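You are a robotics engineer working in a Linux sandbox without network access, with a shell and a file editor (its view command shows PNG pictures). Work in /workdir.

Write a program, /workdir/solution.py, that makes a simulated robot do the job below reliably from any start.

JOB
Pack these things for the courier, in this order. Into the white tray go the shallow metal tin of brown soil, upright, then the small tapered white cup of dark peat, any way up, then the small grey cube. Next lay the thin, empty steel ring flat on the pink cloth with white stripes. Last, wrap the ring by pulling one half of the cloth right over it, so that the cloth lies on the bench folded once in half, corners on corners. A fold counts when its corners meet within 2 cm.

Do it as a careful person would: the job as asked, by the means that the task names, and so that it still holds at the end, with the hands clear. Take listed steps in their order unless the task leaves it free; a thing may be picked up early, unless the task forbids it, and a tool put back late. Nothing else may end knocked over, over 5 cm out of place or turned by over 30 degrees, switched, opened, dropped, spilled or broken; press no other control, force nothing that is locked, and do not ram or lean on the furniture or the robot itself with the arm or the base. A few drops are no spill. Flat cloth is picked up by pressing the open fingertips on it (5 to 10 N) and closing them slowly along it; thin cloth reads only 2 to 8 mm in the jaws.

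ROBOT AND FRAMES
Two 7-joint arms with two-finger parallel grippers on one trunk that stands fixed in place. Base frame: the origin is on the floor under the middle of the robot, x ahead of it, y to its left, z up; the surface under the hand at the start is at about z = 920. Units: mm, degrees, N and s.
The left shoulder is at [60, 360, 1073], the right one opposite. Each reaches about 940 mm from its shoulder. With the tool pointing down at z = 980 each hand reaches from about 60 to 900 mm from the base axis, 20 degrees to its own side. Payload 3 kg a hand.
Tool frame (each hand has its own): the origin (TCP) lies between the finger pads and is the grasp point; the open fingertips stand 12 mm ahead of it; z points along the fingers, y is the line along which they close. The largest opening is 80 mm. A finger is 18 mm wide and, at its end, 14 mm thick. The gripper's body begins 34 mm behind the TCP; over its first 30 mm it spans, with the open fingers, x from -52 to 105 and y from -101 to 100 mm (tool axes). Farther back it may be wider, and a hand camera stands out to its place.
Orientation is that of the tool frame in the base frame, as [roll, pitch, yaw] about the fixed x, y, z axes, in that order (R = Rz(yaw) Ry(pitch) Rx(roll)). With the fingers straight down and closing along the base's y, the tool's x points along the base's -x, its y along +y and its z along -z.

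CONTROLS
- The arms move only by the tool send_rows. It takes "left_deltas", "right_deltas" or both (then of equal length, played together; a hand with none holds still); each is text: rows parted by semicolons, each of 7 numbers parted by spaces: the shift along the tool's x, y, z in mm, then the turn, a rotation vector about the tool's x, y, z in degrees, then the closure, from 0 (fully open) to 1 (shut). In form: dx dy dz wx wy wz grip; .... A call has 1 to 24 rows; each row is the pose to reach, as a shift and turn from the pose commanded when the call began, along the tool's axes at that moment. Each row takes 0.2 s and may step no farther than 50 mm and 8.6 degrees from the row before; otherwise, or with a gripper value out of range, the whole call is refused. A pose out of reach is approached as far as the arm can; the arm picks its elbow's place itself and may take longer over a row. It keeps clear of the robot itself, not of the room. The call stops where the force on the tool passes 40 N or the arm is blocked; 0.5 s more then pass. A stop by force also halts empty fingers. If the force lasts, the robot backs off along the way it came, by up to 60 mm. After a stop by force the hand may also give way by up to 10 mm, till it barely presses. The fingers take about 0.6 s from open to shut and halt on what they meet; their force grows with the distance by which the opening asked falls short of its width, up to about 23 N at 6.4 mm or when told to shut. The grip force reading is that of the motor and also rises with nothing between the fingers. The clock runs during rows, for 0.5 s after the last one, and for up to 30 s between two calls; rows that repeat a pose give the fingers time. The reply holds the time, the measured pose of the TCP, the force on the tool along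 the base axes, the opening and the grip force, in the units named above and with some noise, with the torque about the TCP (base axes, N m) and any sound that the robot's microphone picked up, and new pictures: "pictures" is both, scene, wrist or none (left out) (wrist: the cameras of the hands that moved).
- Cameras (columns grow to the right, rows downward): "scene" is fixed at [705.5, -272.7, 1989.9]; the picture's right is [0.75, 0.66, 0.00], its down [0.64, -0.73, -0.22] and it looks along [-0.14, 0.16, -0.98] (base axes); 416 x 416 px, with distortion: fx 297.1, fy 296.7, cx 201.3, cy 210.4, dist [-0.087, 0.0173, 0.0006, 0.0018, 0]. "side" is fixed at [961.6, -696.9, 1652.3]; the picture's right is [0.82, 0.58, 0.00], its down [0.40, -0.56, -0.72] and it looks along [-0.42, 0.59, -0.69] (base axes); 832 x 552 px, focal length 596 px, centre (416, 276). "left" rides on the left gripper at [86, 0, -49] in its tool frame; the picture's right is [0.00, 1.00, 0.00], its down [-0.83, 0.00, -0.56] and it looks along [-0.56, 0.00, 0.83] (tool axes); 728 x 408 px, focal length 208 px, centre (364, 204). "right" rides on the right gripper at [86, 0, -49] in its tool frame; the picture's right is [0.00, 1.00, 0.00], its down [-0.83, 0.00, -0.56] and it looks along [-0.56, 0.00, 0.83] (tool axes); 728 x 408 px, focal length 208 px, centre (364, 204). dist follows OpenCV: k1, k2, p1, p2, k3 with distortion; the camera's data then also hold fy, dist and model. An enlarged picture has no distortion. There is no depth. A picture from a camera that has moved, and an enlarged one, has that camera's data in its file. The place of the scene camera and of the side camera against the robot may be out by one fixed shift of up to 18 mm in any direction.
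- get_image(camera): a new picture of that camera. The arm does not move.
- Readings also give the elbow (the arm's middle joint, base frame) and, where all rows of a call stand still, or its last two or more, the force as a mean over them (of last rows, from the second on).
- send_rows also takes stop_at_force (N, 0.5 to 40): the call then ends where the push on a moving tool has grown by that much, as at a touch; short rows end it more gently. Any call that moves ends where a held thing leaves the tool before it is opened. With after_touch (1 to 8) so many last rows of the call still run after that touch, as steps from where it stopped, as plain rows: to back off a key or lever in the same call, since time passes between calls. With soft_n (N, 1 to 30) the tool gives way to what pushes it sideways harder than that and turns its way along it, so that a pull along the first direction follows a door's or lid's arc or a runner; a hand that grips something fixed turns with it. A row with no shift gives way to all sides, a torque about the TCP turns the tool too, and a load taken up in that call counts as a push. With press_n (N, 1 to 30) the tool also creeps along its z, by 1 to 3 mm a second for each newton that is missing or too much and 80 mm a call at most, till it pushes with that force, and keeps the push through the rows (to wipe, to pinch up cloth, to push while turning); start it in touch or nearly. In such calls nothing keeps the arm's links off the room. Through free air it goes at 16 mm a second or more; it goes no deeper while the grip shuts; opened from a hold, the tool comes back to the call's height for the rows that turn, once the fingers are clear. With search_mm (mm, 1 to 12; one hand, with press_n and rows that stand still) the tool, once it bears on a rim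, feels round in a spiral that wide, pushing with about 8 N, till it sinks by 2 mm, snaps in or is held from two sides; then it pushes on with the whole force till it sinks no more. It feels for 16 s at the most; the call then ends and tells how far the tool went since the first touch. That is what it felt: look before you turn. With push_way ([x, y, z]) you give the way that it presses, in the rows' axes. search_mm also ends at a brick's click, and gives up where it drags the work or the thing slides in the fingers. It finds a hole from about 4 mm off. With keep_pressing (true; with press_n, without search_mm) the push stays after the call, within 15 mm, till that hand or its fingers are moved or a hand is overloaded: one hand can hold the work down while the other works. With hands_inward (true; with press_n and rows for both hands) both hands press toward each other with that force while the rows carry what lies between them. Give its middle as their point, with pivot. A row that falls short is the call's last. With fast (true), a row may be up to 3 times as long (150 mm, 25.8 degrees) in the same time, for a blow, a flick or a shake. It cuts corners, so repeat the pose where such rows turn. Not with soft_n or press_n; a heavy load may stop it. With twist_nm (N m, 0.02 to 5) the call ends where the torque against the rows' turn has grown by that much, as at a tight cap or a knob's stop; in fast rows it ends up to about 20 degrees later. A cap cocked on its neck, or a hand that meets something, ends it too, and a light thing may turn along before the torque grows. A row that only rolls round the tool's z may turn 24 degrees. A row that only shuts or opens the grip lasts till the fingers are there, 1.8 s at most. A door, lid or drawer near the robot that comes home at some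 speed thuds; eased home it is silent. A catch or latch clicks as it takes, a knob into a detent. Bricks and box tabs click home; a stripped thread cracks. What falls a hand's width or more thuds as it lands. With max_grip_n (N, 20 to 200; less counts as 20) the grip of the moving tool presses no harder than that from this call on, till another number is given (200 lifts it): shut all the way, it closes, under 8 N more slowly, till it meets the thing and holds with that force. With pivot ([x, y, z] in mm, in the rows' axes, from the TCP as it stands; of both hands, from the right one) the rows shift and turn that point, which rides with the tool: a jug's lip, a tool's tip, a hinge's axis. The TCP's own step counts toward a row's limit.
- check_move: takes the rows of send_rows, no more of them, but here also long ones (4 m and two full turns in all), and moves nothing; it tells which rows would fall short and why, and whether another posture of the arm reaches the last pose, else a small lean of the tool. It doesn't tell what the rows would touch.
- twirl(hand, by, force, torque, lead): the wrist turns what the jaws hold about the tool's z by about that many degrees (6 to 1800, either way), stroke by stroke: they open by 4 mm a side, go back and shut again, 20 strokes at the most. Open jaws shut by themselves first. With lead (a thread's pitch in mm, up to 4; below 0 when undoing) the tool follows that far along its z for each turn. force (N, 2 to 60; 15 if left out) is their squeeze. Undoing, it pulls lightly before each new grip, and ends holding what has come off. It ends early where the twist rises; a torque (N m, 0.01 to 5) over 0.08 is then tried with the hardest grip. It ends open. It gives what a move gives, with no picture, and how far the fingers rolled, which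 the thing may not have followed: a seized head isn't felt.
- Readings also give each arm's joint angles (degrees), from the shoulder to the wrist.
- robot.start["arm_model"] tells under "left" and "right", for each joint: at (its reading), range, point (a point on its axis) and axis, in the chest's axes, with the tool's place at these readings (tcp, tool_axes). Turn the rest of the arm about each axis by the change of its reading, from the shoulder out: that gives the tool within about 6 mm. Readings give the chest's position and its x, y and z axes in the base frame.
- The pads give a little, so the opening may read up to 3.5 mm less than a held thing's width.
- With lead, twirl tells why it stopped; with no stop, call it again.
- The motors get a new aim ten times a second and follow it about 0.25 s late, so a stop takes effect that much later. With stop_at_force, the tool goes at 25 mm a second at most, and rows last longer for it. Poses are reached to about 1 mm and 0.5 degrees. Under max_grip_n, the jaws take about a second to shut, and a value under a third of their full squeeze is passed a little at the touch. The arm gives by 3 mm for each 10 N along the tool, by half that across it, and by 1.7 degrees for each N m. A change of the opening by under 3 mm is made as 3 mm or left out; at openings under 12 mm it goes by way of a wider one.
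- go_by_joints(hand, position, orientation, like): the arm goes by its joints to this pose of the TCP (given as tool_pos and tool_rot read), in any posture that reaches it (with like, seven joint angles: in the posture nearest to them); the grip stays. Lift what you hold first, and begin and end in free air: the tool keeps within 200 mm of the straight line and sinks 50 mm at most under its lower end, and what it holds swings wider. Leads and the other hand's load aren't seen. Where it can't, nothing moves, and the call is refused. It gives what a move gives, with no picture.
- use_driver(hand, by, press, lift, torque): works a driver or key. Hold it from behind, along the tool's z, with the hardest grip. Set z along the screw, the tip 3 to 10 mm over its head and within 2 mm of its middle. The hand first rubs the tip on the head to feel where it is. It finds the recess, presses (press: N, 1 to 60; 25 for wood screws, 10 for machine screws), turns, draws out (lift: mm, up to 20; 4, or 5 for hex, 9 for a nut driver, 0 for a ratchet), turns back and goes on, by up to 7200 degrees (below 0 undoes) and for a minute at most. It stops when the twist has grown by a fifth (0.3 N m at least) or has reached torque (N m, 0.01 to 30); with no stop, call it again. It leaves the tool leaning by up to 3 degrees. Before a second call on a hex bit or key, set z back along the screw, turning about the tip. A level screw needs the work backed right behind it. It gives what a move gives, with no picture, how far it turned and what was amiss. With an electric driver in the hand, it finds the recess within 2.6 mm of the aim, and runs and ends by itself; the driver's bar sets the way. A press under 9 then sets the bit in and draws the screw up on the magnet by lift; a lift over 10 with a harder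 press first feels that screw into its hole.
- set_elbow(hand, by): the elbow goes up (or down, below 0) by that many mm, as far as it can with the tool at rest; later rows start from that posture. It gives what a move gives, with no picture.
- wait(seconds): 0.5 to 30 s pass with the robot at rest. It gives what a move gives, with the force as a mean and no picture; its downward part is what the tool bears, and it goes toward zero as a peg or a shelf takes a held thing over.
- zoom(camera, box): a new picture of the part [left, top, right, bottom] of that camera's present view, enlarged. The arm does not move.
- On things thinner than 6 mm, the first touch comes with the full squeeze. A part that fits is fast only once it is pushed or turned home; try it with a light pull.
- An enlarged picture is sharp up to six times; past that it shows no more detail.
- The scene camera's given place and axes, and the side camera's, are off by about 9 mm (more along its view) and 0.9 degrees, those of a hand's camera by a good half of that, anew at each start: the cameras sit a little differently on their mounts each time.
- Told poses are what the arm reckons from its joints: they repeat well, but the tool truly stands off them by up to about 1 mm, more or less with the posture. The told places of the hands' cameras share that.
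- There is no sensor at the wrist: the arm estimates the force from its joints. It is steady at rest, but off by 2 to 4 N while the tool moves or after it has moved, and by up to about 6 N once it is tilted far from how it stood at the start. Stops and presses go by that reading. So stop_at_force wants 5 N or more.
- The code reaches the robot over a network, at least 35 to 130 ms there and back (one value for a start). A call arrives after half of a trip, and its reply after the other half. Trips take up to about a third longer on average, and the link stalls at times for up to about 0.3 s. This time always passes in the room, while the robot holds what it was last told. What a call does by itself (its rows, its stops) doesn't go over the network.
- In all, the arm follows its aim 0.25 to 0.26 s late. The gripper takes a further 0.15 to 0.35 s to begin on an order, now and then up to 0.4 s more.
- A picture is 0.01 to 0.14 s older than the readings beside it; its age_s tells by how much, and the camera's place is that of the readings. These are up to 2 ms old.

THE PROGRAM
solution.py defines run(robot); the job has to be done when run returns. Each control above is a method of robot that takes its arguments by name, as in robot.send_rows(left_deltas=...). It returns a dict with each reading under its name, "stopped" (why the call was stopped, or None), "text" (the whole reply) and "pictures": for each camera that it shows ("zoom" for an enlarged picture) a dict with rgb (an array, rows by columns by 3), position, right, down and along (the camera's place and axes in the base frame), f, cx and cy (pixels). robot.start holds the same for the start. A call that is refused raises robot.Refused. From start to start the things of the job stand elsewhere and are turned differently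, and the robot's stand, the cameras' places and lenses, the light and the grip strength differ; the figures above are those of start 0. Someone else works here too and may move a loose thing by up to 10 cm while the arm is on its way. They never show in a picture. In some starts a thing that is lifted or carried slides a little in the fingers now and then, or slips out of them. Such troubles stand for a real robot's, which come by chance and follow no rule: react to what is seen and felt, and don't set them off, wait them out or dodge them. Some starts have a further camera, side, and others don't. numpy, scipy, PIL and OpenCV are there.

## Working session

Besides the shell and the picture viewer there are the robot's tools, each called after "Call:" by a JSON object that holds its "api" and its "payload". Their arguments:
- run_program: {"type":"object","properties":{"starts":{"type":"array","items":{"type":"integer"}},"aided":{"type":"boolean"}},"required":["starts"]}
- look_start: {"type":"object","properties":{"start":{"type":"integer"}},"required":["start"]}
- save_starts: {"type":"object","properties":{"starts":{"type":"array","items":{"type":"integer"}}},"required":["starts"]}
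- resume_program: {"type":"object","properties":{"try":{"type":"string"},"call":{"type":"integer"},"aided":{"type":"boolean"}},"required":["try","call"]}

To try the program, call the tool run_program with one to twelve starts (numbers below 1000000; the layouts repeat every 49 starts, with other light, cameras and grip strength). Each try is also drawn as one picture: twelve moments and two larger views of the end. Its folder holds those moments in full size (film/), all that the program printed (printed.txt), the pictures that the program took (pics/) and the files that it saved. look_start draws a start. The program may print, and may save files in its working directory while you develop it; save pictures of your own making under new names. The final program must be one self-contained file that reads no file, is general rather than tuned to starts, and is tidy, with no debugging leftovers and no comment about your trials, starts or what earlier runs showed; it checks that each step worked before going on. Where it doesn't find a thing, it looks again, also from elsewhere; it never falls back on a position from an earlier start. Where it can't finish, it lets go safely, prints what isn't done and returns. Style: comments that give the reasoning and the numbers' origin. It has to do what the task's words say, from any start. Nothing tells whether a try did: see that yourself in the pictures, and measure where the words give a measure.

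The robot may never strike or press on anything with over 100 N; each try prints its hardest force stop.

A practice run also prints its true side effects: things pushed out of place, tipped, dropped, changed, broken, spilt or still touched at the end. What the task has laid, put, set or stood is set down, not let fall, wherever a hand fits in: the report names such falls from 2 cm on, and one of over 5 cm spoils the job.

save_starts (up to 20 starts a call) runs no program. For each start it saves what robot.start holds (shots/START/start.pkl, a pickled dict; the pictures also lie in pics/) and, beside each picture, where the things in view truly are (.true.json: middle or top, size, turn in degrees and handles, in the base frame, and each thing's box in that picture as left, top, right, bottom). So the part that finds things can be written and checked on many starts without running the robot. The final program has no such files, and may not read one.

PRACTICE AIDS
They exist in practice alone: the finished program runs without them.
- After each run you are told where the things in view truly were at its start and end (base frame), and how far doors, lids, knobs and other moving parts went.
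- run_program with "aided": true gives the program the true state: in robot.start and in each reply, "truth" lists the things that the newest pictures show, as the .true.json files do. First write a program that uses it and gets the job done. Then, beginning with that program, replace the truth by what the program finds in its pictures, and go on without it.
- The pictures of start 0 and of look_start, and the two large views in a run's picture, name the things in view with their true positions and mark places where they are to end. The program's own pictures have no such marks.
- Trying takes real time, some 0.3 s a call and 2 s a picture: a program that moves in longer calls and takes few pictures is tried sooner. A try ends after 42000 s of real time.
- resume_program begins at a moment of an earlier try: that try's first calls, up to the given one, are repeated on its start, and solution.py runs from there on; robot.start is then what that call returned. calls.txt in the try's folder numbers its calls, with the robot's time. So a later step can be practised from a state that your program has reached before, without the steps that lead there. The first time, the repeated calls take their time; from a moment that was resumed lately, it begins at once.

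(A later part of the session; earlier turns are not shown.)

```bash
cd /workdir/dev; cat a_base.py
```

```text
"""Pack the tin, the cup and the cube into the tray, then wrap the ring in the cloth.

How it goes about it:
  1. Both hands look at the cloth from several sides. The pictures have to agree, which
     gives the true mounting of each camera; after that, places are good to about 1 mm.
  2. A thing is found by the outline of its top, in pictures redrawn as plans at that height.
  3. Grips, places and ways are chosen by the room that they leave round a model of the hand.
  4. Each step is looked at or felt before and after, and is done again if it went wrong.

Units are mm, degrees and N, in the base frame. A pose is [x, y, z, yaw, tilt, opening]: yaw 0
has the hand's camera on the robot's side, and a tilt above 0 raises the camera's side.
"""
import itertools
from contextlib import suppress
from dataclasses import dataclass, replace

import cv2
import numpy as np
from scipy.optimize import least_squares
from scipy.spatial import ConvexHull, cKDTree
from scipy.spatial.transform import Rotation

BENCH = 920.0  # height of the bench, from the job sheet
CLOTH_TOP, TRAY_FLOOR = BENCH + 2, BENCH + 4  # as felt by touch
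HANDS = ("left", "right")
SIDE = {"left": 1, "right": -1}
SHOULDER = {hand: np.array([60.0, 360 * SIDE[hand], 1073]) for hand in HANDS}
# A square that holds all that the hands can reach in front of the robot.
AREA_MIDDLE, AREA_HALF = np.array([600.0, 0.0]), 620


class Trouble(Exception):
    """A step went wrong; the caller looks again and tries anew."""


# ---------------------------------------------------------------- geometry

def heading(angle):
    """The level unit vector, or vectors, at this angle from the base's x."""
    angle = np.radians(angle)
    return np.stack([np.cos(angle), np.sin(angle)], -1)


def bearing(vector):
    return np.degrees(np.arctan2(vector[..., 1], vector[..., 0]))


def wrap(angle, period=360):
    return (angle + period / 2) % period - period / 2


def norm(vectors):
    return np.sqrt((vectors * vectors).sum(-1))


def unit(vector):
    return vector / norm(vector)


def spin(angle):
    """Columns: the level axes of a frame that is turned by this angle."""
    return np.stack([heading(angle), heading(angle + 90)], -1)


def grid(*values):
    """All combinations of these values, one to a row."""
    return np.array(list(itertools.product(*values)), float)


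def axes(poses):
    """The tool's axes, as columns, at one pose or many."""
    yaw, tilt = np.radians(poses[..., 3]), np.radians(poses[..., 4])
    cy, sy, ct, st = np.cos(yaw), np.sin(yaw), np.cos(tilt), np.sin(tilt)
    return np.stack([np.stack([-cy * ct, -sy * ct, st], -1),
                     np.stack([-sy, cy, 0 * cy], -1),
                     np.stack([-cy * st, -sy * st, -ct], -1)], -1)


def carried(points, poses):
    """Where points of the tool frame are at one pose or many."""
    return points @ np.swapaxes(axes(poses), -1, -2) + poses[..., None, :3]


def at_height(pose, z):
    return np.r_[pose[:2], z, pose[3:]]


def opened(pose, opening):
    return np.r_[pose[:5], opening]


def block(x, y, z, pitch=12):
    """Points on the faces of a box with these ranges."""
    ranges = np.sort([x, y, z], 1)
    points = grid(*(np.linspace(a, b, int(np.ceil((b - a) / pitch)) + 1) for a, b in ranges))
    return points[((points == ranges[:, 0]) | (points == ranges[:, 1])).any(1)]


def drum(radius, heights):
    """Points on a cylinder round the z axis."""
    rim = radius * heading(np.arange(0, 360, 22.5))
    return np.vstack([np.c_[rim, np.full(len(rim), z)] for z in heights])


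# The hand's parts in its tool frame. The job sheet gives only the box round them all, too
# coarse beside the rail; these sizes are read from pictures of one hand taken by the other.
BODY = [block((-22, 22), (-102, 102), (-34, -112), 22),  # housing
        block((-53, -30), (-18, 18), (-44, -83), 20),  # box on its back
        drum(21, (-17, 17))[:, [0, 2, 1]] + (94, 0, -67),  # camera, with 3 mm for its mounting
        block((-30, 30), (20, 90), (-115, -155), 40),  # button head
        drum(45, (-110, -140, -170, -210))]  # wrist


def fingers(opening):
    """The two fingers: 15 mm thick at the pad, flaring to 27 mm at the root."""
    section = np.array([(0, 12), (15, 12), (0, 3), (15, 3), (0, -6), (16, -6), (21, -14),
                        (27, -22), (15, -22), (27, -34), (15, -34)], float)
    return [np.array([(x, side * (opening / 2 + y), z) for x in (-9.5, 0, 9.5) for y, z in section])
            for side in (-1, 1)]


def hand_points(opening):
    return np.vstack(fingers(opening) + BODY)


# ---------------------------------------------------------------- the things

@dataclass(frozen=True, eq=False)
class Kind:
    """A thing's shape: an upright prism on a rectangle with round corners (or a circle).

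    Shapes of one name are equal: they are the same thing, standing or lying.
    """
    name: str
    half: tuple  # half of its length and width; the jaws close across the width
    corner: float  # radius of the corners
    height: float
    rim: float  # how far inside the outline the middle of its bright rim runs
    period: float  # the turn after which it looks the same; 0 if round
    grip: float = 0  # height of the grip above its foot
    lying: bool = False  # a round thing on its side, with its open end toward its x
    taper: float = 0  # by how much its radius then grows for each mm along x

    def __eq__(self, other):
        return isinstance(other, Kind) and self.name == other.name

    def __hash__(self):
        return hash(self.name)


# Sizes as measured on the things. The grips keep the fingertips (12 mm below the grip) off
# the bench and lie above the middle, so that the thing hangs steadily.
TIN = Kind("tin", (30, 30), 30, 28, 0.5, 0, 19)
CUP = Kind("cup", (23, 23), 23, 40, 1.8, 0, 31)
CUBE = Kind("cube", (25, 25), 0, 50, 0, 90, 35)
RING = Kind("ring", (32, 32), 32, 20, 1.0, 0, 16)
TRAY = Kind("tray", (95, 85), 14, 30, 0.5, 180)
# How the tin and the cup may come to rest after a fall.
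LYING_TIN = Kind("tin", (14, 30), 0, 60, 0, 180, 35, lying=True)
LYING_CUP = Kind("cup", (20, 19.3), 0, 44, 0, 360, 18, lying=True, taper=0.185)
UPTURNED_CUP = replace(CUP, rim=7.4, grip=25)
FALLEN = {TIN: [LYING_TIN], CUP: [LYING_CUP, UPTURNED_CUP]}
PEG = Kind("something", (10, 10), 10, 40, 0, 0)  # stands for what is felt but not seen
TRAY_WALL = 8  # the tray's wall leans, and takes this much of its floor


@dataclass
class Thing:
    kind: Kind
    xy: np.ndarray
    yaw: float = 0.0
    foot: float = BENCH
    score: float = 0.0  # how well it matched the pictures, 0 to 1

    def beside(self, points):
        """Level distance of points from the outline; below 0 inside."""
        kind = self.kind
        q = abs((points[..., :2] - self.xy) @ spin(self.yaw)) - np.subtract(kind.half, kind.corner)
        return norm(np.maximum(q, 0)) + np.minimum(q.max(-1), 0) - kind.corner

    def gap(self, points):
        """Distance of points from the thing; of the tray, from its wall."""
        side = self.beside(points)
        if self.kind is TRAY:
            side = abs(side + TRAY_WALL / 2) - TRAY_WALL / 2
        return corner_gap(side, points[..., 2] - self.foot - self.kind.height)

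    def outline(self, inset=0.0, pitch=1.0):
        """Points along the outline, from the thing's middle, and the angles of their normals."""
        core, radius = np.subtract(self.kind.half, self.kind.corner), self.kind.corner - inset
        corners = core * [(1, 1), (-1, 1), (-1, -1), (1, -1)]
        points, normals = [], []
        for i in range(4):
            bend = 90 * i + np.linspace(0, 90, int(radius * np.pi / 2 / pitch), endpoint=False)
            a, b = corners[[i, (i + 1) % 4]] + radius * heading(90 * i + 90)
            side = np.linspace(a, b, int(norm(b - a) / pitch), endpoint=False)
            points += [corners[i] + radius * heading(bend), side]
            normals += [bend, np.full(len(side), 90 * i + 90)]
        return np.vstack(points) @ spin(self.yaw).T, np.concatenate(normals) + self.yaw

    def points(self):
        """Points on its side, from foot to top."""
        rim = self.xy + self.outline(pitch=10)[0]
        return np.vstack([np.c_[rim, np.full(len(rim), self.foot + z)]
                          for z in np.linspace(0, self.kind.height, 3)])


def corner_gap(side, above):
    """Distance from a prism, given the distances beside it and above its top."""
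    return np.where((side > 0) & (above > 0), np.hypot(side, above), np.maximum(side, above))


@dataclass
class Rail:
    """The blue socket rail: a long prism with sloping sides, cut off square at its near end."""
    xy: np.ndarray  # middle of the near end
    yaw: float  # the way it runs from there
    # Its section, by triangulation: half widths at the foot and the top, its height, and the
    # height of the upright lip at its foot.
    FOOT, TOP, HEIGHT, LIP = 131.0, 23.0, 130.0, 10.0

    def gap(self, points):
        q = (points[..., :2] - self.xy) @ spin(self.yaw)
        side, z = abs(q[..., 1]) - self.FOOT, points[..., 2] - BENCH
        run, rise = self.FOOT - self.TOP, self.HEIGHT - self.LIP
        slope = (side * rise + (z - self.LIP) * run) / np.hypot(rise, run)
        return corner_gap(-q[..., 0], np.maximum(np.maximum(slope, side), z - self.HEIGHT))

class Clutter:
    """Things that are none of the job's: a patch of the bench, all taken as of one height."""

    def __init__(self, sheet, patch, height):
        self.sheet, self.height = sheet, height
        cells = cv2.distanceTransform((~patch).astype(np.uint8), cv2.DIST_L2, 5)
        self.distance = sheet.cell * np.minimum(cells, sheet.count)  # it is endless if the patch is empty

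    def gap(self, points):
        return corner_gap(self.distance[self.sheet.cells(points)], points[..., 2] - BENCH - self.height)


class Column:
    """An arm's own base and shoulder, which stand within 100 mm of its first axis."""

    def __init__(self, hand):
        self.xy = SHOULDER[hand][:2]

    def gap(self, points):
        return norm(points[..., :2] - self.xy) - 100
```

```bash
cd /workdir/dev; cat b_see.py
```

```text
# ---------------------------------------------------------------- pictures

class Camera:
    """What is learnt about one camera: its colour cast, and how it truly sits on its mount."""

    def __init__(self, rgb, shift, turn):
        # Most of the room is black, grey or white, so near-neutral pixels show the cast.
        pixels = rgb.reshape(-1, 3)[::7].astype(float)
        high, low = pixels.max(1), pixels.min(1)
        neutral = pixels[(high > 20) & (high < 250) & (high - low < 0.25 * high)]
        self.cast = np.median(neutral / neutral.mean(1, keepdims=True), 0)
        self.mount = np.zeros(6)  # shift and turn against the told pose, in the camera's axes
        self.doubt = np.repeat([shift, turn], 3)  # how large these are likely to be


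class View:
    """One picture, with the pixels marked that the robot's own parts don't hide."""

    def __init__(self, camera, picture, parts):
        self.camera = camera
        rgb = picture["rgb"]
        # A clipped pixel has lost its cast already.
        balanced = np.where(rgb.min(2, keepdims=True) > 250, 255, rgb / camera.cast)
        self.rgb = balanced.clip(0, 255).astype(np.uint8)
        # The told centre counts from the picture's corner, OpenCV from the first pixel's middle.
        self.lens = np.array([[picture["f"], 0, picture["cx"] - 0.5],
                              [0, picture["f"], picture["cy"] - 0.5], [0, 0, 1]])
        self.told = (np.array(picture["position"], float),
                     np.array([picture["right"], picture["down"], picture["along"]], float).T)
        self.parts = parts
        self.mask()

    def frame(self, mount=None):
        """The camera's true place and axes."""
        mount = self.camera.mount if mount is None else mount
        place, told = self.told
        return place + told @ mount[:3], told @ Rotation.from_rotvec(mount[3:], degrees=True).as_matrix()

    def mask(self):
        place, frame = self.frame()
        hidden = np.zeros(self.rgb.shape[:2], np.uint8)
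        for part in self.parts:
            q = (part - place) @ frame @ self.lens.T
            q = q[q[:, 2] > 10]
            if len(q) > 2 and norm(part.mean(0) - place) > 40:  # not the camera's own case
                cv2.fillConvexPoly(hidden, cv2.convexHull((q[:, :2] / q[:, 2:]).astype(np.int32)), 1)
        hidden[[0, -1]] = hidden[:, [0, -1]] = 1
        self.open = 1 - cv2.dilate(hidden, np.ones((7, 7), np.uint8))

    def sharpness(self, points):
        """Pixels to the millimetre, roughly, on a level face at these points."""
        way = self.frame()[0] - points
        return self.lens[0, 0] * np.sqrt(np.maximum(way[..., 2], 0) / norm(way) ** 3)

    def weight(self, points):
        """How much the view counts there; beyond 1.5 pixels to the mm there is no more to gain."""
        return np.minimum(self.sharpness(points), 1.5) ** 2

    def plan(self, sheet):
        """The picture redrawn on the sheet, and which of the sheet's cells it shows."""
        place, frame = self.frame()
        warp = self.lens @ frame.T @ np.c_[sheet.cell * np.eye(3)[:, :2], sheet.origin - place]
        size, back = (sheet.count, sheet.count), cv2.WARP_INVERSE_MAP
        rgb = self.rgb
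        crowding = self.sharpness(np.r_[sheet.middle, sheet.z]) * sheet.cell
        if crowding > 1.5:  # several pixels to a cell: thin rims would break up
            rgb = cv2.GaussianBlur(rgb, (0, 0), 0.4 * crowding)
        image = cv2.warpPerspective(rgb, warp, size, flags=back | cv2.INTER_CUBIC,
                                    borderMode=cv2.BORDER_REPLICATE)
        shown = cv2.warpPerspective(self.open, warp, size, flags=back | cv2.INTER_NEAREST) > 0
        cells = np.arange(sheet.count)
        return image, shown & (warp[2, 0] * cells + warp[2, 1] * cells[:, None] + warp[2, 2] > 0)


class Sheet:
    """A level square of cells at height z; columns run along x, rows along y."""

    def __init__(self, middle, half, z, cell):
        self.middle, self.z, self.cell = np.array(middle[:2], float), z, cell
        self.count = 2 * int(half / cell) + 1
        self.origin = np.r_[self.middle - self.count // 2 * cell, z]

    def place(self, cells):
        """Places of cells that are given as (column, row)."""
        return self.origin[:2] + np.asarray(cells) * self.cell

    def cells(self, places):
        """The rows and the columns of the cells that are nearest to these places."""
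        cells = ((places[..., :2] - self.origin[:2]) / self.cell).round().astype(int).clip(0, self.count - 1)
        return cells[..., 1], cells[..., 0]

    def points(self):
        """All the cells' places, with their height."""
        places = self.place(np.indices((self.count, self.count)).T)
        return np.dstack([places, np.full(places.shape[:2], self.z)])

    def places(self, mask):
        return self.place(np.argwhere(mask)[:, ::-1])

    def disc(self, width):
        cells = 2 * int(width / self.cell / 2) + 1
        return cv2.getStructuringElement(cv2.MORPH_ELLIPSE, (cells, cells))

    def grown(self, mask, by):
        return cv2.dilate(mask.astype(np.uint8), self.disc(2 * by)) > 0

    def shrunk(self, mask, by):
        return ~self.grown(~mask, by)


def largest(mask):
    count, labels, stats, _ = cv2.connectedComponentsWithStats(mask.astype(np.uint8))
    return labels == 1 + stats[1:, cv2.CC_STAT_AREA].argmax() if count > 1 else mask


class Colours:
    """Colour classes of a balanced picture. They go by ratios, as the exposure varies widely.

    red and blue are the excesses over green, as shares of the red channel. Measured: the cloth
    has 0.2 to 0.4 and about 0.1, the soil 0.14 to 0.24 and about -0.1, the peat under 0.12.
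    """

    def __init__(self, image):
        r, g, b = image.astype(np.float32).transpose(2, 0, 1)
        red, blue = (r - g) / (r + 5), (b - g) / (r + 5)
        self.grey = (r + g + b) / 3
        self.pink = (red > 0.1) & (blue > 0.03) & (blue < 1.3 * red) & (r > 80)
        self.brown = (red > 0.115) & (red < 0.33) & (blue < -0.03) & (r > 35)
        self.blue = (b > 1.2 * r) & (b > 1.1 * g) & (b > 50)
        self.neutral = (abs(red) < 0.1) & (abs(blue + 0.01) < 0.1)
        self.warm = (r > 1.5 * b) & (red > 0.18) & (r > 90)  # wood and red rubber

    def inside(self, kind):
        """Where the picture has the colour of what lies within this kind's top outline."""
        if kind is TIN:
            return self.brown
        if kind is CUP:
            return (self.grey < 135) & ~self.blue & ~self.warm
        if kind is RING:  # empty: it shows the bench or the cloth
            return ~self.brown & ~self.blue
        return self.neutral & (self.grey > (70 if kind is CUBE else 120))


def blur(image, sigma):
    return cv2.GaussianBlur(image, (0, 0), sigma)


def slopes(image):
    return cv2.Sobel(image, -1, 1, 0, scale=1 / 8), cv2.Sobel(image, -1, 0, 1, scale=1 / 8)


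# ---------------------------------------------------------------- calibration

def cloth_edges(view, middle):
    """Edges on and round the cloth: their rays, their normals, and which are its outline."""
    sheet = Sheet(middle, 260, CLOTH_TOP, 1.0)
    image, shown = view.plan(sheet)
    pink = sheet.shrunk(Colours(image).pink & shown, 4)
    green = blur(image[..., 1].astype(np.float32), 1.6)  # tells pink from both white and black
    gx, gy = slopes(green)
    # Edges of at least 2.5 to 5 grey levels a millimetre; the weave has less.
    edges = cv2.Canny((64 * gx).astype(np.int16), (64 * gy).astype(np.int16), 160, 320, L2gradient=True)
    edges = (edges > 0) & sheet.grown(pink, 15) & sheet.shrunk(shown, 4)
    if edges.sum() < 300 or not pink.any():
        return None
    normals = np.c_[gx[edges], gy[edges]]
    outer = cv2.erode(green, sheet.disc(11))[edges] < 0.6 * np.median(green[pink])
    place, frame = view.frame()
    points = np.c_[sheet.places(edges), np.full(len(normals), sheet.z)]
    return (points - place) @ frame, normals / norm(normals)[:, None], outer


def calibrate(views, middle):
    """Set the cameras' mounts so that the cloth's edges fall together in all views.

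    Returns whether they do: over half of them (as a rule 80 %) have a partner within 3 mm.
    """
    cameras = list({id(view.camera): view.camera for view in views}.values())
    seen = [(view, *edges) for view in views if (edges := cloth_edges(view, middle))]
    if len(seen) < 4:
        return False
    # One more unknown for each view: how far bright parts bloom into dark ones.
    doubt = np.concatenate([camera.doubt for camera in cameras] + [np.ones(len(seen))])
    x = np.zeros(len(doubt))

    def landing(view, rays, mount):
        place, frame = view.frame(mount)
        way = rays @ frame.T
        return place[:2] + way[:, :2] * (CLOTH_TOP - place[2]) / way[:, 2:]

    for gate in (70, 50, 35, 25, 16, 10, 6, 4, 3, 3):
        sets = []
        for k, (view, rays, normals, outer) in enumerate(seen):
            if gate > 20:  # the stripes repeat every 60 mm: leave them out till the fit is near
                rays, normals = rays[outer], normals[outer]
            first, bloom = 6 * cameras.index(view.camera), 6 * len(cameras) + k
            mount = x[first:first + 6]
            points = landing(view, rays, mount)
            rates = np.zeros((len(points), 2, len(x)))
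            for i, step in enumerate(np.eye(6) * 0.01):
                rates[..., first + i] = (landing(view, rays, mount + step) - points) / 0.01
            rates[..., bloom] = normals
            points += x[bloom] * normals
            sets.append((points, normals, rates, cKDTree(np.c_[points, 2 * gate * normals])))
        matrix, pull, shares = np.diag(doubt ** -2.0), -x / doubt ** 2, []
        for (pa, na, ra, ta), (pb, nb, rb, tb) in itertools.permutations(sets, 2):
            far, b = tb.query(ta.data[::6], distance_upper_bound=gate)
            a, b = 6 * np.flatnonzero(np.isfinite(far)), b[np.isfinite(far)]
            normals = (na[a] + nb[b]) / 2
            misses = ((pa[a] - pb[b]) * normals).sum(1)
            rates = np.einsum("ij,ijk->ik", normals, ra[a] - rb[b])
            weights = 1 / (gate ** 2 + 9 * misses ** 2)
            matrix += rates.T @ (rates * weights[:, None])
            pull -= rates.T @ (misses * weights)
            shares.append(6 * len(a) / max(1, min(len(pa), len(pb))))
        x += np.linalg.solve(matrix, pull)
    log("calibrated", np.mean(shares), x)
    if np.mean(shares) < 0.5:
        return False
    for i, camera in enumerate(cameras):
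        camera.mount = x[6 * i:6 * i + 6]
    for view in views:
        view.mask()
    return True


# ---------------------------------------------------------------- finding things

def edge_field(grey, cell):
    """Edge directions as (cos, sin) of the doubled angle, of length near 1 on any clear edge.

    Doubling makes both flanks of a thin rim count alike, on a dark bench as in a glare.
    """
    gx, gy = slopes(blur(np.log(grey + 25), 0.7))
    size = np.hypot(gx, gy) + 1e-6
    width = max(0.7, 1.3 / cell)
    field = blur(np.dstack([(gx * gx - gy * gy) / size, 2 * gx * gy / size]), width)
    peak = cv2.dilate(blur(size, width), np.ones((2 * int(2 * width) + 1,) * 2, np.uint8))
    return field / (peak + 0.012 * cell)[..., None]  # 1.2 % a millimetre is grain, not an edge


def match(kind, views, middle, reach, cell, yaws, foot):
    """How well the kind's top fits at each place within reach: sheet, scores and best yaws."""
    margin = int(np.hypot(*kind.half) / cell) + 3
    sheet = Sheet(middle, reach + margin * cell, foot + kind.height, cell)
    weights = [view.weight(np.r_[sheet.middle, sheet.z]) for view in views]
    if reach > 200:  # no view is the best all over the bench
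        weights = np.ones(len(views))
    sums = np.zeros((sheet.count, sheet.count, 4), np.float32)
    for view, weight in zip(views, weights):
        image, shown = view.plan(sheet)
        if shown.any():
            colours = Colours(image)
            shown &= ~sheet.shrunk(colours.blue, 3 + cell)  # the rail hides what is behind it
            layers = [edge_field(colours.grey, cell), colours.inside(kind), shown]
            sums += np.float32(weight) * shown[..., None] * np.dstack(layers)
    means = sums / (sums[..., 3:] + np.float32(0.05 * max(weights) + 1e-9))
    size = 2 * margin + 1
    cells = (np.indices((size, size)).T - margin) * cell
    scores = []
    for yaw in yaws:
        model = Thing(kind, np.zeros(2), yaw)
        points, normals = model.outline(kind.rim, cell / 2)
        line = np.zeros((2, size, size), np.float32)
        column, row = np.round(points / cell + margin).astype(int).T
        for layer, values in zip(line, heading(2 * normals).T):
            np.add.at(layer, (row, column), values / len(points))
        core = (model.beside(cells) < -8).astype(np.float32)
        *edges, coloured, shown = (cv2.matchTemplate(means[..., i].copy(), kernel, cv2.TM_CCORR)
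                                   for i, kernel in enumerate([*line, core / core.sum(), core / core.sum()]))
        # Most of what shows of the inside has to be of the right colour; half of a tray may be filled.
        colour = coloured / np.maximum(shown, 0.4) / (0.5 if kind is TRAY else 0.7)
        scores.append(sum(edges) * np.minimum(colour, 1))
    origin = sheet.place([margin, margin])
    return origin, np.max(scores, 0), np.asarray(yaws)[np.argmax(scores, 0)]


def match_lying(kind, views, sheet, tries):
    """How well a lying thing fits at each [x, y, yaw]. Its outline differs from view to view."""
    (length, radius), taper = kind.half, kind.taper
    # The arcs of its two ends, and its two sides: x is along its axis and z toward the camera.
    arc, x = heading(np.linspace(20, 160, 8)), np.linspace(-length, length, 6)[1:-1]
    points = np.vstack([np.c_[np.full(8, end), (radius + taper * end) * arc] for end in (-length, length)]
                       + [np.c_[x, side * (radius + taper * x), 0 * x] for side in (-1, 1)])
    tangents = np.vstack([np.c_[np.zeros(8), -arc[:, 1], arc[:, 0]]] * 2
                         + [np.tile([1, side * taper, 0], (4, 1)) for side in (-1, 1)])
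    middles = np.c_[tries[:, :2], np.full(len(tries), sheet.z)]
    along = np.c_[heading(tries[:, 2]), np.full(len(tries), taper)] / np.hypot(1, taper)
    total, weights = 0, 0.1
    for view in sorted(views, key=lambda view: -view.weight(middles).mean())[:5]:
        image, shown = view.plan(sheet)
        field = np.dstack([edge_field(Colours(image).grey, sheet.cell), shown]) * shown[..., None]
        eye = view.frame()[0]
        aside = np.cross(eye - middles, along)
        aside /= norm(aside)[:, None]
        frames = np.stack([along, aside, np.cross(along, aside)], 1)
        rays = middles[:, None] - eye + np.array([points, points + tangents])[:, None] @ frames
        first, second = eye[:2] + rays[..., :2] * (sheet.z - eye[2]) / rays[..., 2:]
        found = field[sheet.cells(first)]
        total += view.weight(middles) * (found[..., :2] * heading(2 * bearing(second - first) + 180)).sum(-1).mean(1)
        weights += view.weight(middles) * found[..., 2].mean(1)
    return 1.15 * total / weights  # such edges are that much weaker than a bright rim


def soil_ahead(tin, views):
    """The lying tin, turned so that its x is the open end: soil is redder than metal."""
    middle, votes = np.r_[tin.xy, tin.foot + tin.kind.half[1]], 0
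    for view in views:
        facing = unit(view.frame()[0] - middle)[:2] @ heading(tin.yaw)
        face = Sheet(tin.xy + np.sign(facing) * (tin.kind.half[0] + 2) * heading(tin.yaw), 3, middle[2], 1.0)
        image, shown = view.plan(face)
        red, _, blue = image.mean((0, 1))
        log("    face", facing, shown.all(), view.weight(middle), (red - blue) / (red + blue + 10))
        votes += facing ** 3 * shown.all() * view.weight(middle) * ((red - blue) / (red + blue + 10) - 0.06)
    return replace(tin, yaw=tin.yaw + 180 * (votes < 0))


def spot_lying(kind, views, middle, reach, others):
    """The best match for a lying thing: all places and turns are tried, then the best more finely."""
    span = np.arange(-reach, reach + 1, 5)
    tries = grid(middle[0] + span, middle[1] + span, np.arange(0, kind.period, 15))
    for other in others:
        tries = tries[other.beside(tries) > 10]
    for cell, kept, step in ((3.0, 300, 2.0), (1.5, 20, 1.0), (1.0, 1, 0.0)):
        scores = match_lying(kind, views, Sheet(middle, reach + 70, BENCH + 2 + kind.half[1], cell), tries)
        best = tries[np.argsort(-scores)[:kept]]
        tries = (best[:, None] + step * grid((-1, 0, 1), (-1, 0, 1), (-3, 0, 3))).reshape(-1, 3)
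    thing = Thing(kind, best[0, :2], best[0, 2], score=scores.max())
    return soil_ahead(thing, views) if kind is LYING_TIN else thing


def spot(kind, views, middle, reach, others, foot=BENCH):
    """The best match for a kind near a place and apart from the others: coarsely, then finely."""
    others = [other for other in others if TRAY not in (kind, other.kind) and other.kind != kind]
    if kind.lying:
        return spot_lying(kind, views, middle, reach, others)
    cell = 3.0 if kind is TRAY else 2.0
    step = np.degrees(1.6 * cell / np.hypot(*kind.half))  # moves the corners by 1.6 cells
    origin, scores, yaws = match(kind, views, middle, reach, cell, np.arange(0, kind.period or 1, step), foot)
    places = origin + cell * np.indices(scores.shape).T
    for other in others:
        scores[other.beside(places) < kind.half[1] - 10] = 0
    peaks = np.argwhere((scores == cv2.dilate(scores, np.ones((11, 11), np.uint8))) & (scores > 0.5 * scores.max()))
    best = Thing(kind, np.array(middle[:2], float))
    for row, column in sorted(peaks, key=lambda peak: -scores[tuple(peak)])[:4]:
        near = yaws[row, column] + step * np.linspace(-1, 1, 9) if kind.period else [0.0]
        corner, fine, fine_yaws = match(kind, views, places[row, column], 5, 0.7, near, foot)
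        if fine.max() > best.score:
            top = np.argwhere(fine > 0.95 * fine.max()).mean(0)
            best = Thing(kind, corner + 0.7 * top[::-1], fine_yaws.flat[fine.argmax()], foot, float(fine.max()))
    return best


def agreed(views, sheet, test):
    """For each cell: in how many views it passes the test, and how many show it."""
    passed, seen = np.zeros((2, sheet.count, sheet.count), int)
    for view in views:
        image, shown = view.plan(sheet)
        passed += test(Colours(image)) & shown
        seen += shown
    return passed, seen


def cloth_patch(views, sheet):
    """The cells that the cloth covers, by the vote of the views, and the cells that they show."""
    votes = np.zeros((sheet.count, sheet.count))
    seen = np.zeros(votes.shape, bool)
    for view in views:
        image, shown = view.plan(sheet)
        colours = Colours(image)
        pink = sheet.grown(sheet.shrunk(colours.pink & shown, 4), 4)
        if pink.any():
            # The stripes, one of them along an edge, are about 12 mm wide; white that is over
            # 20 mm wide is a glare or the tray.
            white = (colours.grey > 0.65 * np.median(colours.grey[pink])) & ~pink
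            white &= ~sheet.grown(sheet.shrunk(white, 10), 12) & sheet.grown(pink, 15)
            votes += view.weight(sheet.points()) * shown * np.where(pink | white, 1, -1)
            seen |= shown
    patch = sheet.shrunk(sheet.grown(votes > 0, 3), 3)
    return largest(sheet.grown(sheet.shrunk(patch, 2), 2)), seen


def farthest(places, way):
    """The place that lies farthest along this way."""
    reach = places @ way / norm(way)
    return places[reach > reach.max() - 2].mean(0)


def pinkness(views, sheet):
    """For each cell: 1 where the views show pink, -1 where they show something else, 0 if unseen."""
    votes = total = 0
    for view in views:
        image, shown = view.plan(sheet)
        weight = view.weight(sheet.points()) * shown
        votes, total = votes + weight * np.where(Colours(image).pink, 1, -1), total + weight
    return (votes / (total + 0.02)).astype(np.float32)


def pink_body(views, sheet):
    """The cells that the views show pink, without specks, and with the stripes between them."""
    pink = sheet.grown(sheet.shrunk(pinkness(views, sheet) > 0, 3), 3)
    return largest(sheet.shrunk(sheet.grown(pink, 12), 12))


def pink_corners(views, middle, half=340, cell=1.5):
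    """The four corners of the cloth's pink, anticlockwise; None if no cloth is seen."""
    sheet = Sheet(middle, half, CLOTH_TOP, cell)
    places = sheet.places(pink_body(views, sheet))
    if len(places) * cell ** 2 < 130 * 130:  # more than a pink card
        return None
    yaw = cv2.minAreaRect(places.astype(np.float32))[2]
    return np.array([farthest(places, heading(yaw + 45 + 90 * i)) for i in range(4)])


def cloth_corner(views, near, outward):
    """The cloth's corner that points this way, within 40 mm of a place; None if it isn't seen."""
    sheet = Sheet(near, 80, CLOTH_TOP, 1.0)
    patch, seen = cloth_patch(views, sheet)
    if patch.any():
        corner = farthest(sheet.places(patch), outward)
        if norm(corner - near) < 40 and not (norm(sheet.places(~seen) - corner) < 6).any():
            return corner
    return None


def pink_reach(views, place, way, width):
    """How far the pink reaches beyond a place, along a strip of this width; None if there is none."""
    sheet = Sheet(place, 70, CLOTH_TOP, 1.0)
    beyond, aside = ((sheet.places(pink_body(views, sheet)) - place) @ spin(bearing(way))).T
    beyond = beyond[abs(aside) < width / 2]
    return beyond[beyond > beyond.max() - 2].mean() if len(beyond) else None


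class Cloth:
    """The cloth as it lay open: its corners, and its pink pattern, which no glare can add to."""
    SEARCH = 30  # half of the stripes' spacing

    def __init__(self, views, near):
        self.pink = pink_corners(views, near)
        if self.pink is None:
            raise Trouble("the cloth is not to be seen")
        self.sheet = sheet = Sheet(self.pink.mean(0), 330, CLOTH_TOP, 1.0)
        self.pattern = pinkness(views, sheet)
        # A white stripe may run along an edge. Its median width is taken, as a glare spoils parts of it.
        hem = sheet.places(cloth_patch(views, sheet)[0] & ~pink_body(views, sheet))
        self.corners = self.pink.copy()
        for ends in ([0, 1], [1, 2], [2, 3], [3, 0]):
            a, b = self.pink[ends]
            outward, along = ((hem - a) @ spin(bearing(b - a) - 90)).T
            counts = np.histogram(along[abs(outward) < 25], 10, (0, norm(b - a)))[0]
            self.corners[ends] += np.median(counts) / (norm(b - a) / 10) * heading(bearing(b - a) - 90)
        self.middle = self.corners.mean(0)
        self.side = norm(self.corners - np.roll(self.corners, 1, 0)).mean()

    def bulge(self, views, place, outward):
        """The edges are wavy: how far the one that should pass through this place lies beyond it."""
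        reach = pink_reach(views, place, outward, 18)  # the width of a finger
        hem = ((self.corners - self.pink) @ outward).max()
        return 0.0 if reach is None else np.clip(reach + hem, -12, 12)

    def shift(self, views, place, half=60):
        """How far the cloth round this place has moved since; None if that can't be told."""
        now = pinkness(views, Sheet(place, half, CLOTH_TOP, 1.0))
        size = len(now) + 2 * self.SEARCH
        then = cv2.getRectSubPix(self.pattern, (size, size), tuple(map(float, place - self.sheet.origin[:2])))
        scores = cv2.matchTemplate(then, now, cv2.TM_CCORR) / (abs(now).sum() + 1)
        best = self.SEARCH - np.argwhere(scores > scores.max() - 0.01)[:, ::-1]
        log("  cloth shift", place, scores.max(), best.mean(0), np.ptp(best, axis=0))
        # A score of 0.7 is 85 % of the cells alike. With an edge out of sight the peak is a long ridge.
        clear = scores.max() > 0.7 and np.ptp(best, axis=0).max() < 15 and abs(best).max() < self.SEARCH
        return best.mean(0) if clear else None


def find_clutter(views, known):
    """Bags, bungs and the like (up to 30 mm high), and wooden things (the stamp: 80 mm)."""
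    def patch(height, test):
        sheet = Sheet(AREA_MIDDLE, AREA_HALF, BENCH + height, 4.0)
        passed, seen = agreed(views, sheet, test)
        apart = np.all([near(sheet.points() - [0, 0, height]) > 25 for near in known], 0)
        # A glare lies elsewhere in each view, so only real things pass in nearly all of them.
        return sheet, sheet.grown(sheet.shrunk((passed >= 0.8 * seen) & (seen > 2) & apart, 4), 10)

    return [Clutter(*patch(10, lambda colours: colours.warm | (colours.grey > 160) & ~colours.pink), 30),
            Clutter(*patch(50, lambda colours: colours.warm), 80)]


def find_rail(views):
    """Fit the rail so that the rays along the border of its blue just graze it."""
    sheet = Sheet(AREA_MIDDLE + [200, 0], AREA_HALF + 300, BENCH + 20, 6.0)
    passed, seen = agreed(views, sheet, lambda colours: colours.blue | (colours.grey > 170))
    blue = agreed(views, sheet, lambda colours: colours.blue)[0]
    # The sockets on it are white. The fit starts from the blue patch that all views agree on.
    patch = largest(sheet.shrunk((passed == seen) & (blue >= 2), 6))
    if patch.sum() * sheet.cell ** 2 < 200 * 200:
        return None
    places = sheet.places(patch)
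    starts, ways = [], []
    for view in views:
        mask = largest(cv2.morphologyEx(Colours(view.rgb).blue.astype(np.uint8), cv2.MORPH_OPEN, np.ones((3, 3))))
        if mask.sum() > 2000:
            pixels = cv2.findContours(mask.astype(np.uint8), cv2.RETR_EXTERNAL, cv2.CHAIN_APPROX_NONE)[0][0][::3, 0]
            pixels = pixels[view.open[pixels[:, 1], pixels[:, 0]] > 0]
            place, frame = view.frame()
            ways.append(np.c_[pixels, np.ones(len(pixels))] @ np.linalg.inv(view.lens).T @ frame.T)
            starts.append(np.tile(place, (len(pixels), 1)))
    starts, ways = np.vstack(starts)[:, None], np.vstack(ways)[:, None]
    heights = BENCH + np.linspace(0, Rail.HEIGHT, 14)[:, None]
    rays = starts + ways * (heights - starts[..., 2:]) / ways[..., 2:]
    rays = rays[(ways[:, 0, 2] < 0) & (norm(rays[:, 0, :2]) < 1300)]

    def misses(x):
        return Rail(x[:2], x[2]).gap(rays).min(1).clip(-60, 60)

    def guess(yaw):
        along, across = ((places @ spin(yaw)).T)
        near_side = np.percentile(across, 1 if across.mean() > 0 else 99)
        return np.r_[spin(yaw) @ [np.percentile(along, 0.5), near_side + np.sign(across.mean()) * Rail.FOOT], yaw]

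    x = min(map(guess, range(-90, 90, 4)), key=lambda x: np.minimum(abs(misses(x)), 25).sum())
    for scale in (10, 2):
        x = least_squares(misses, x, loss="cauchy", f_scale=scale, x_scale=[1, 1, 0.2]).x
    return Rail(x[:2], x[2])
```

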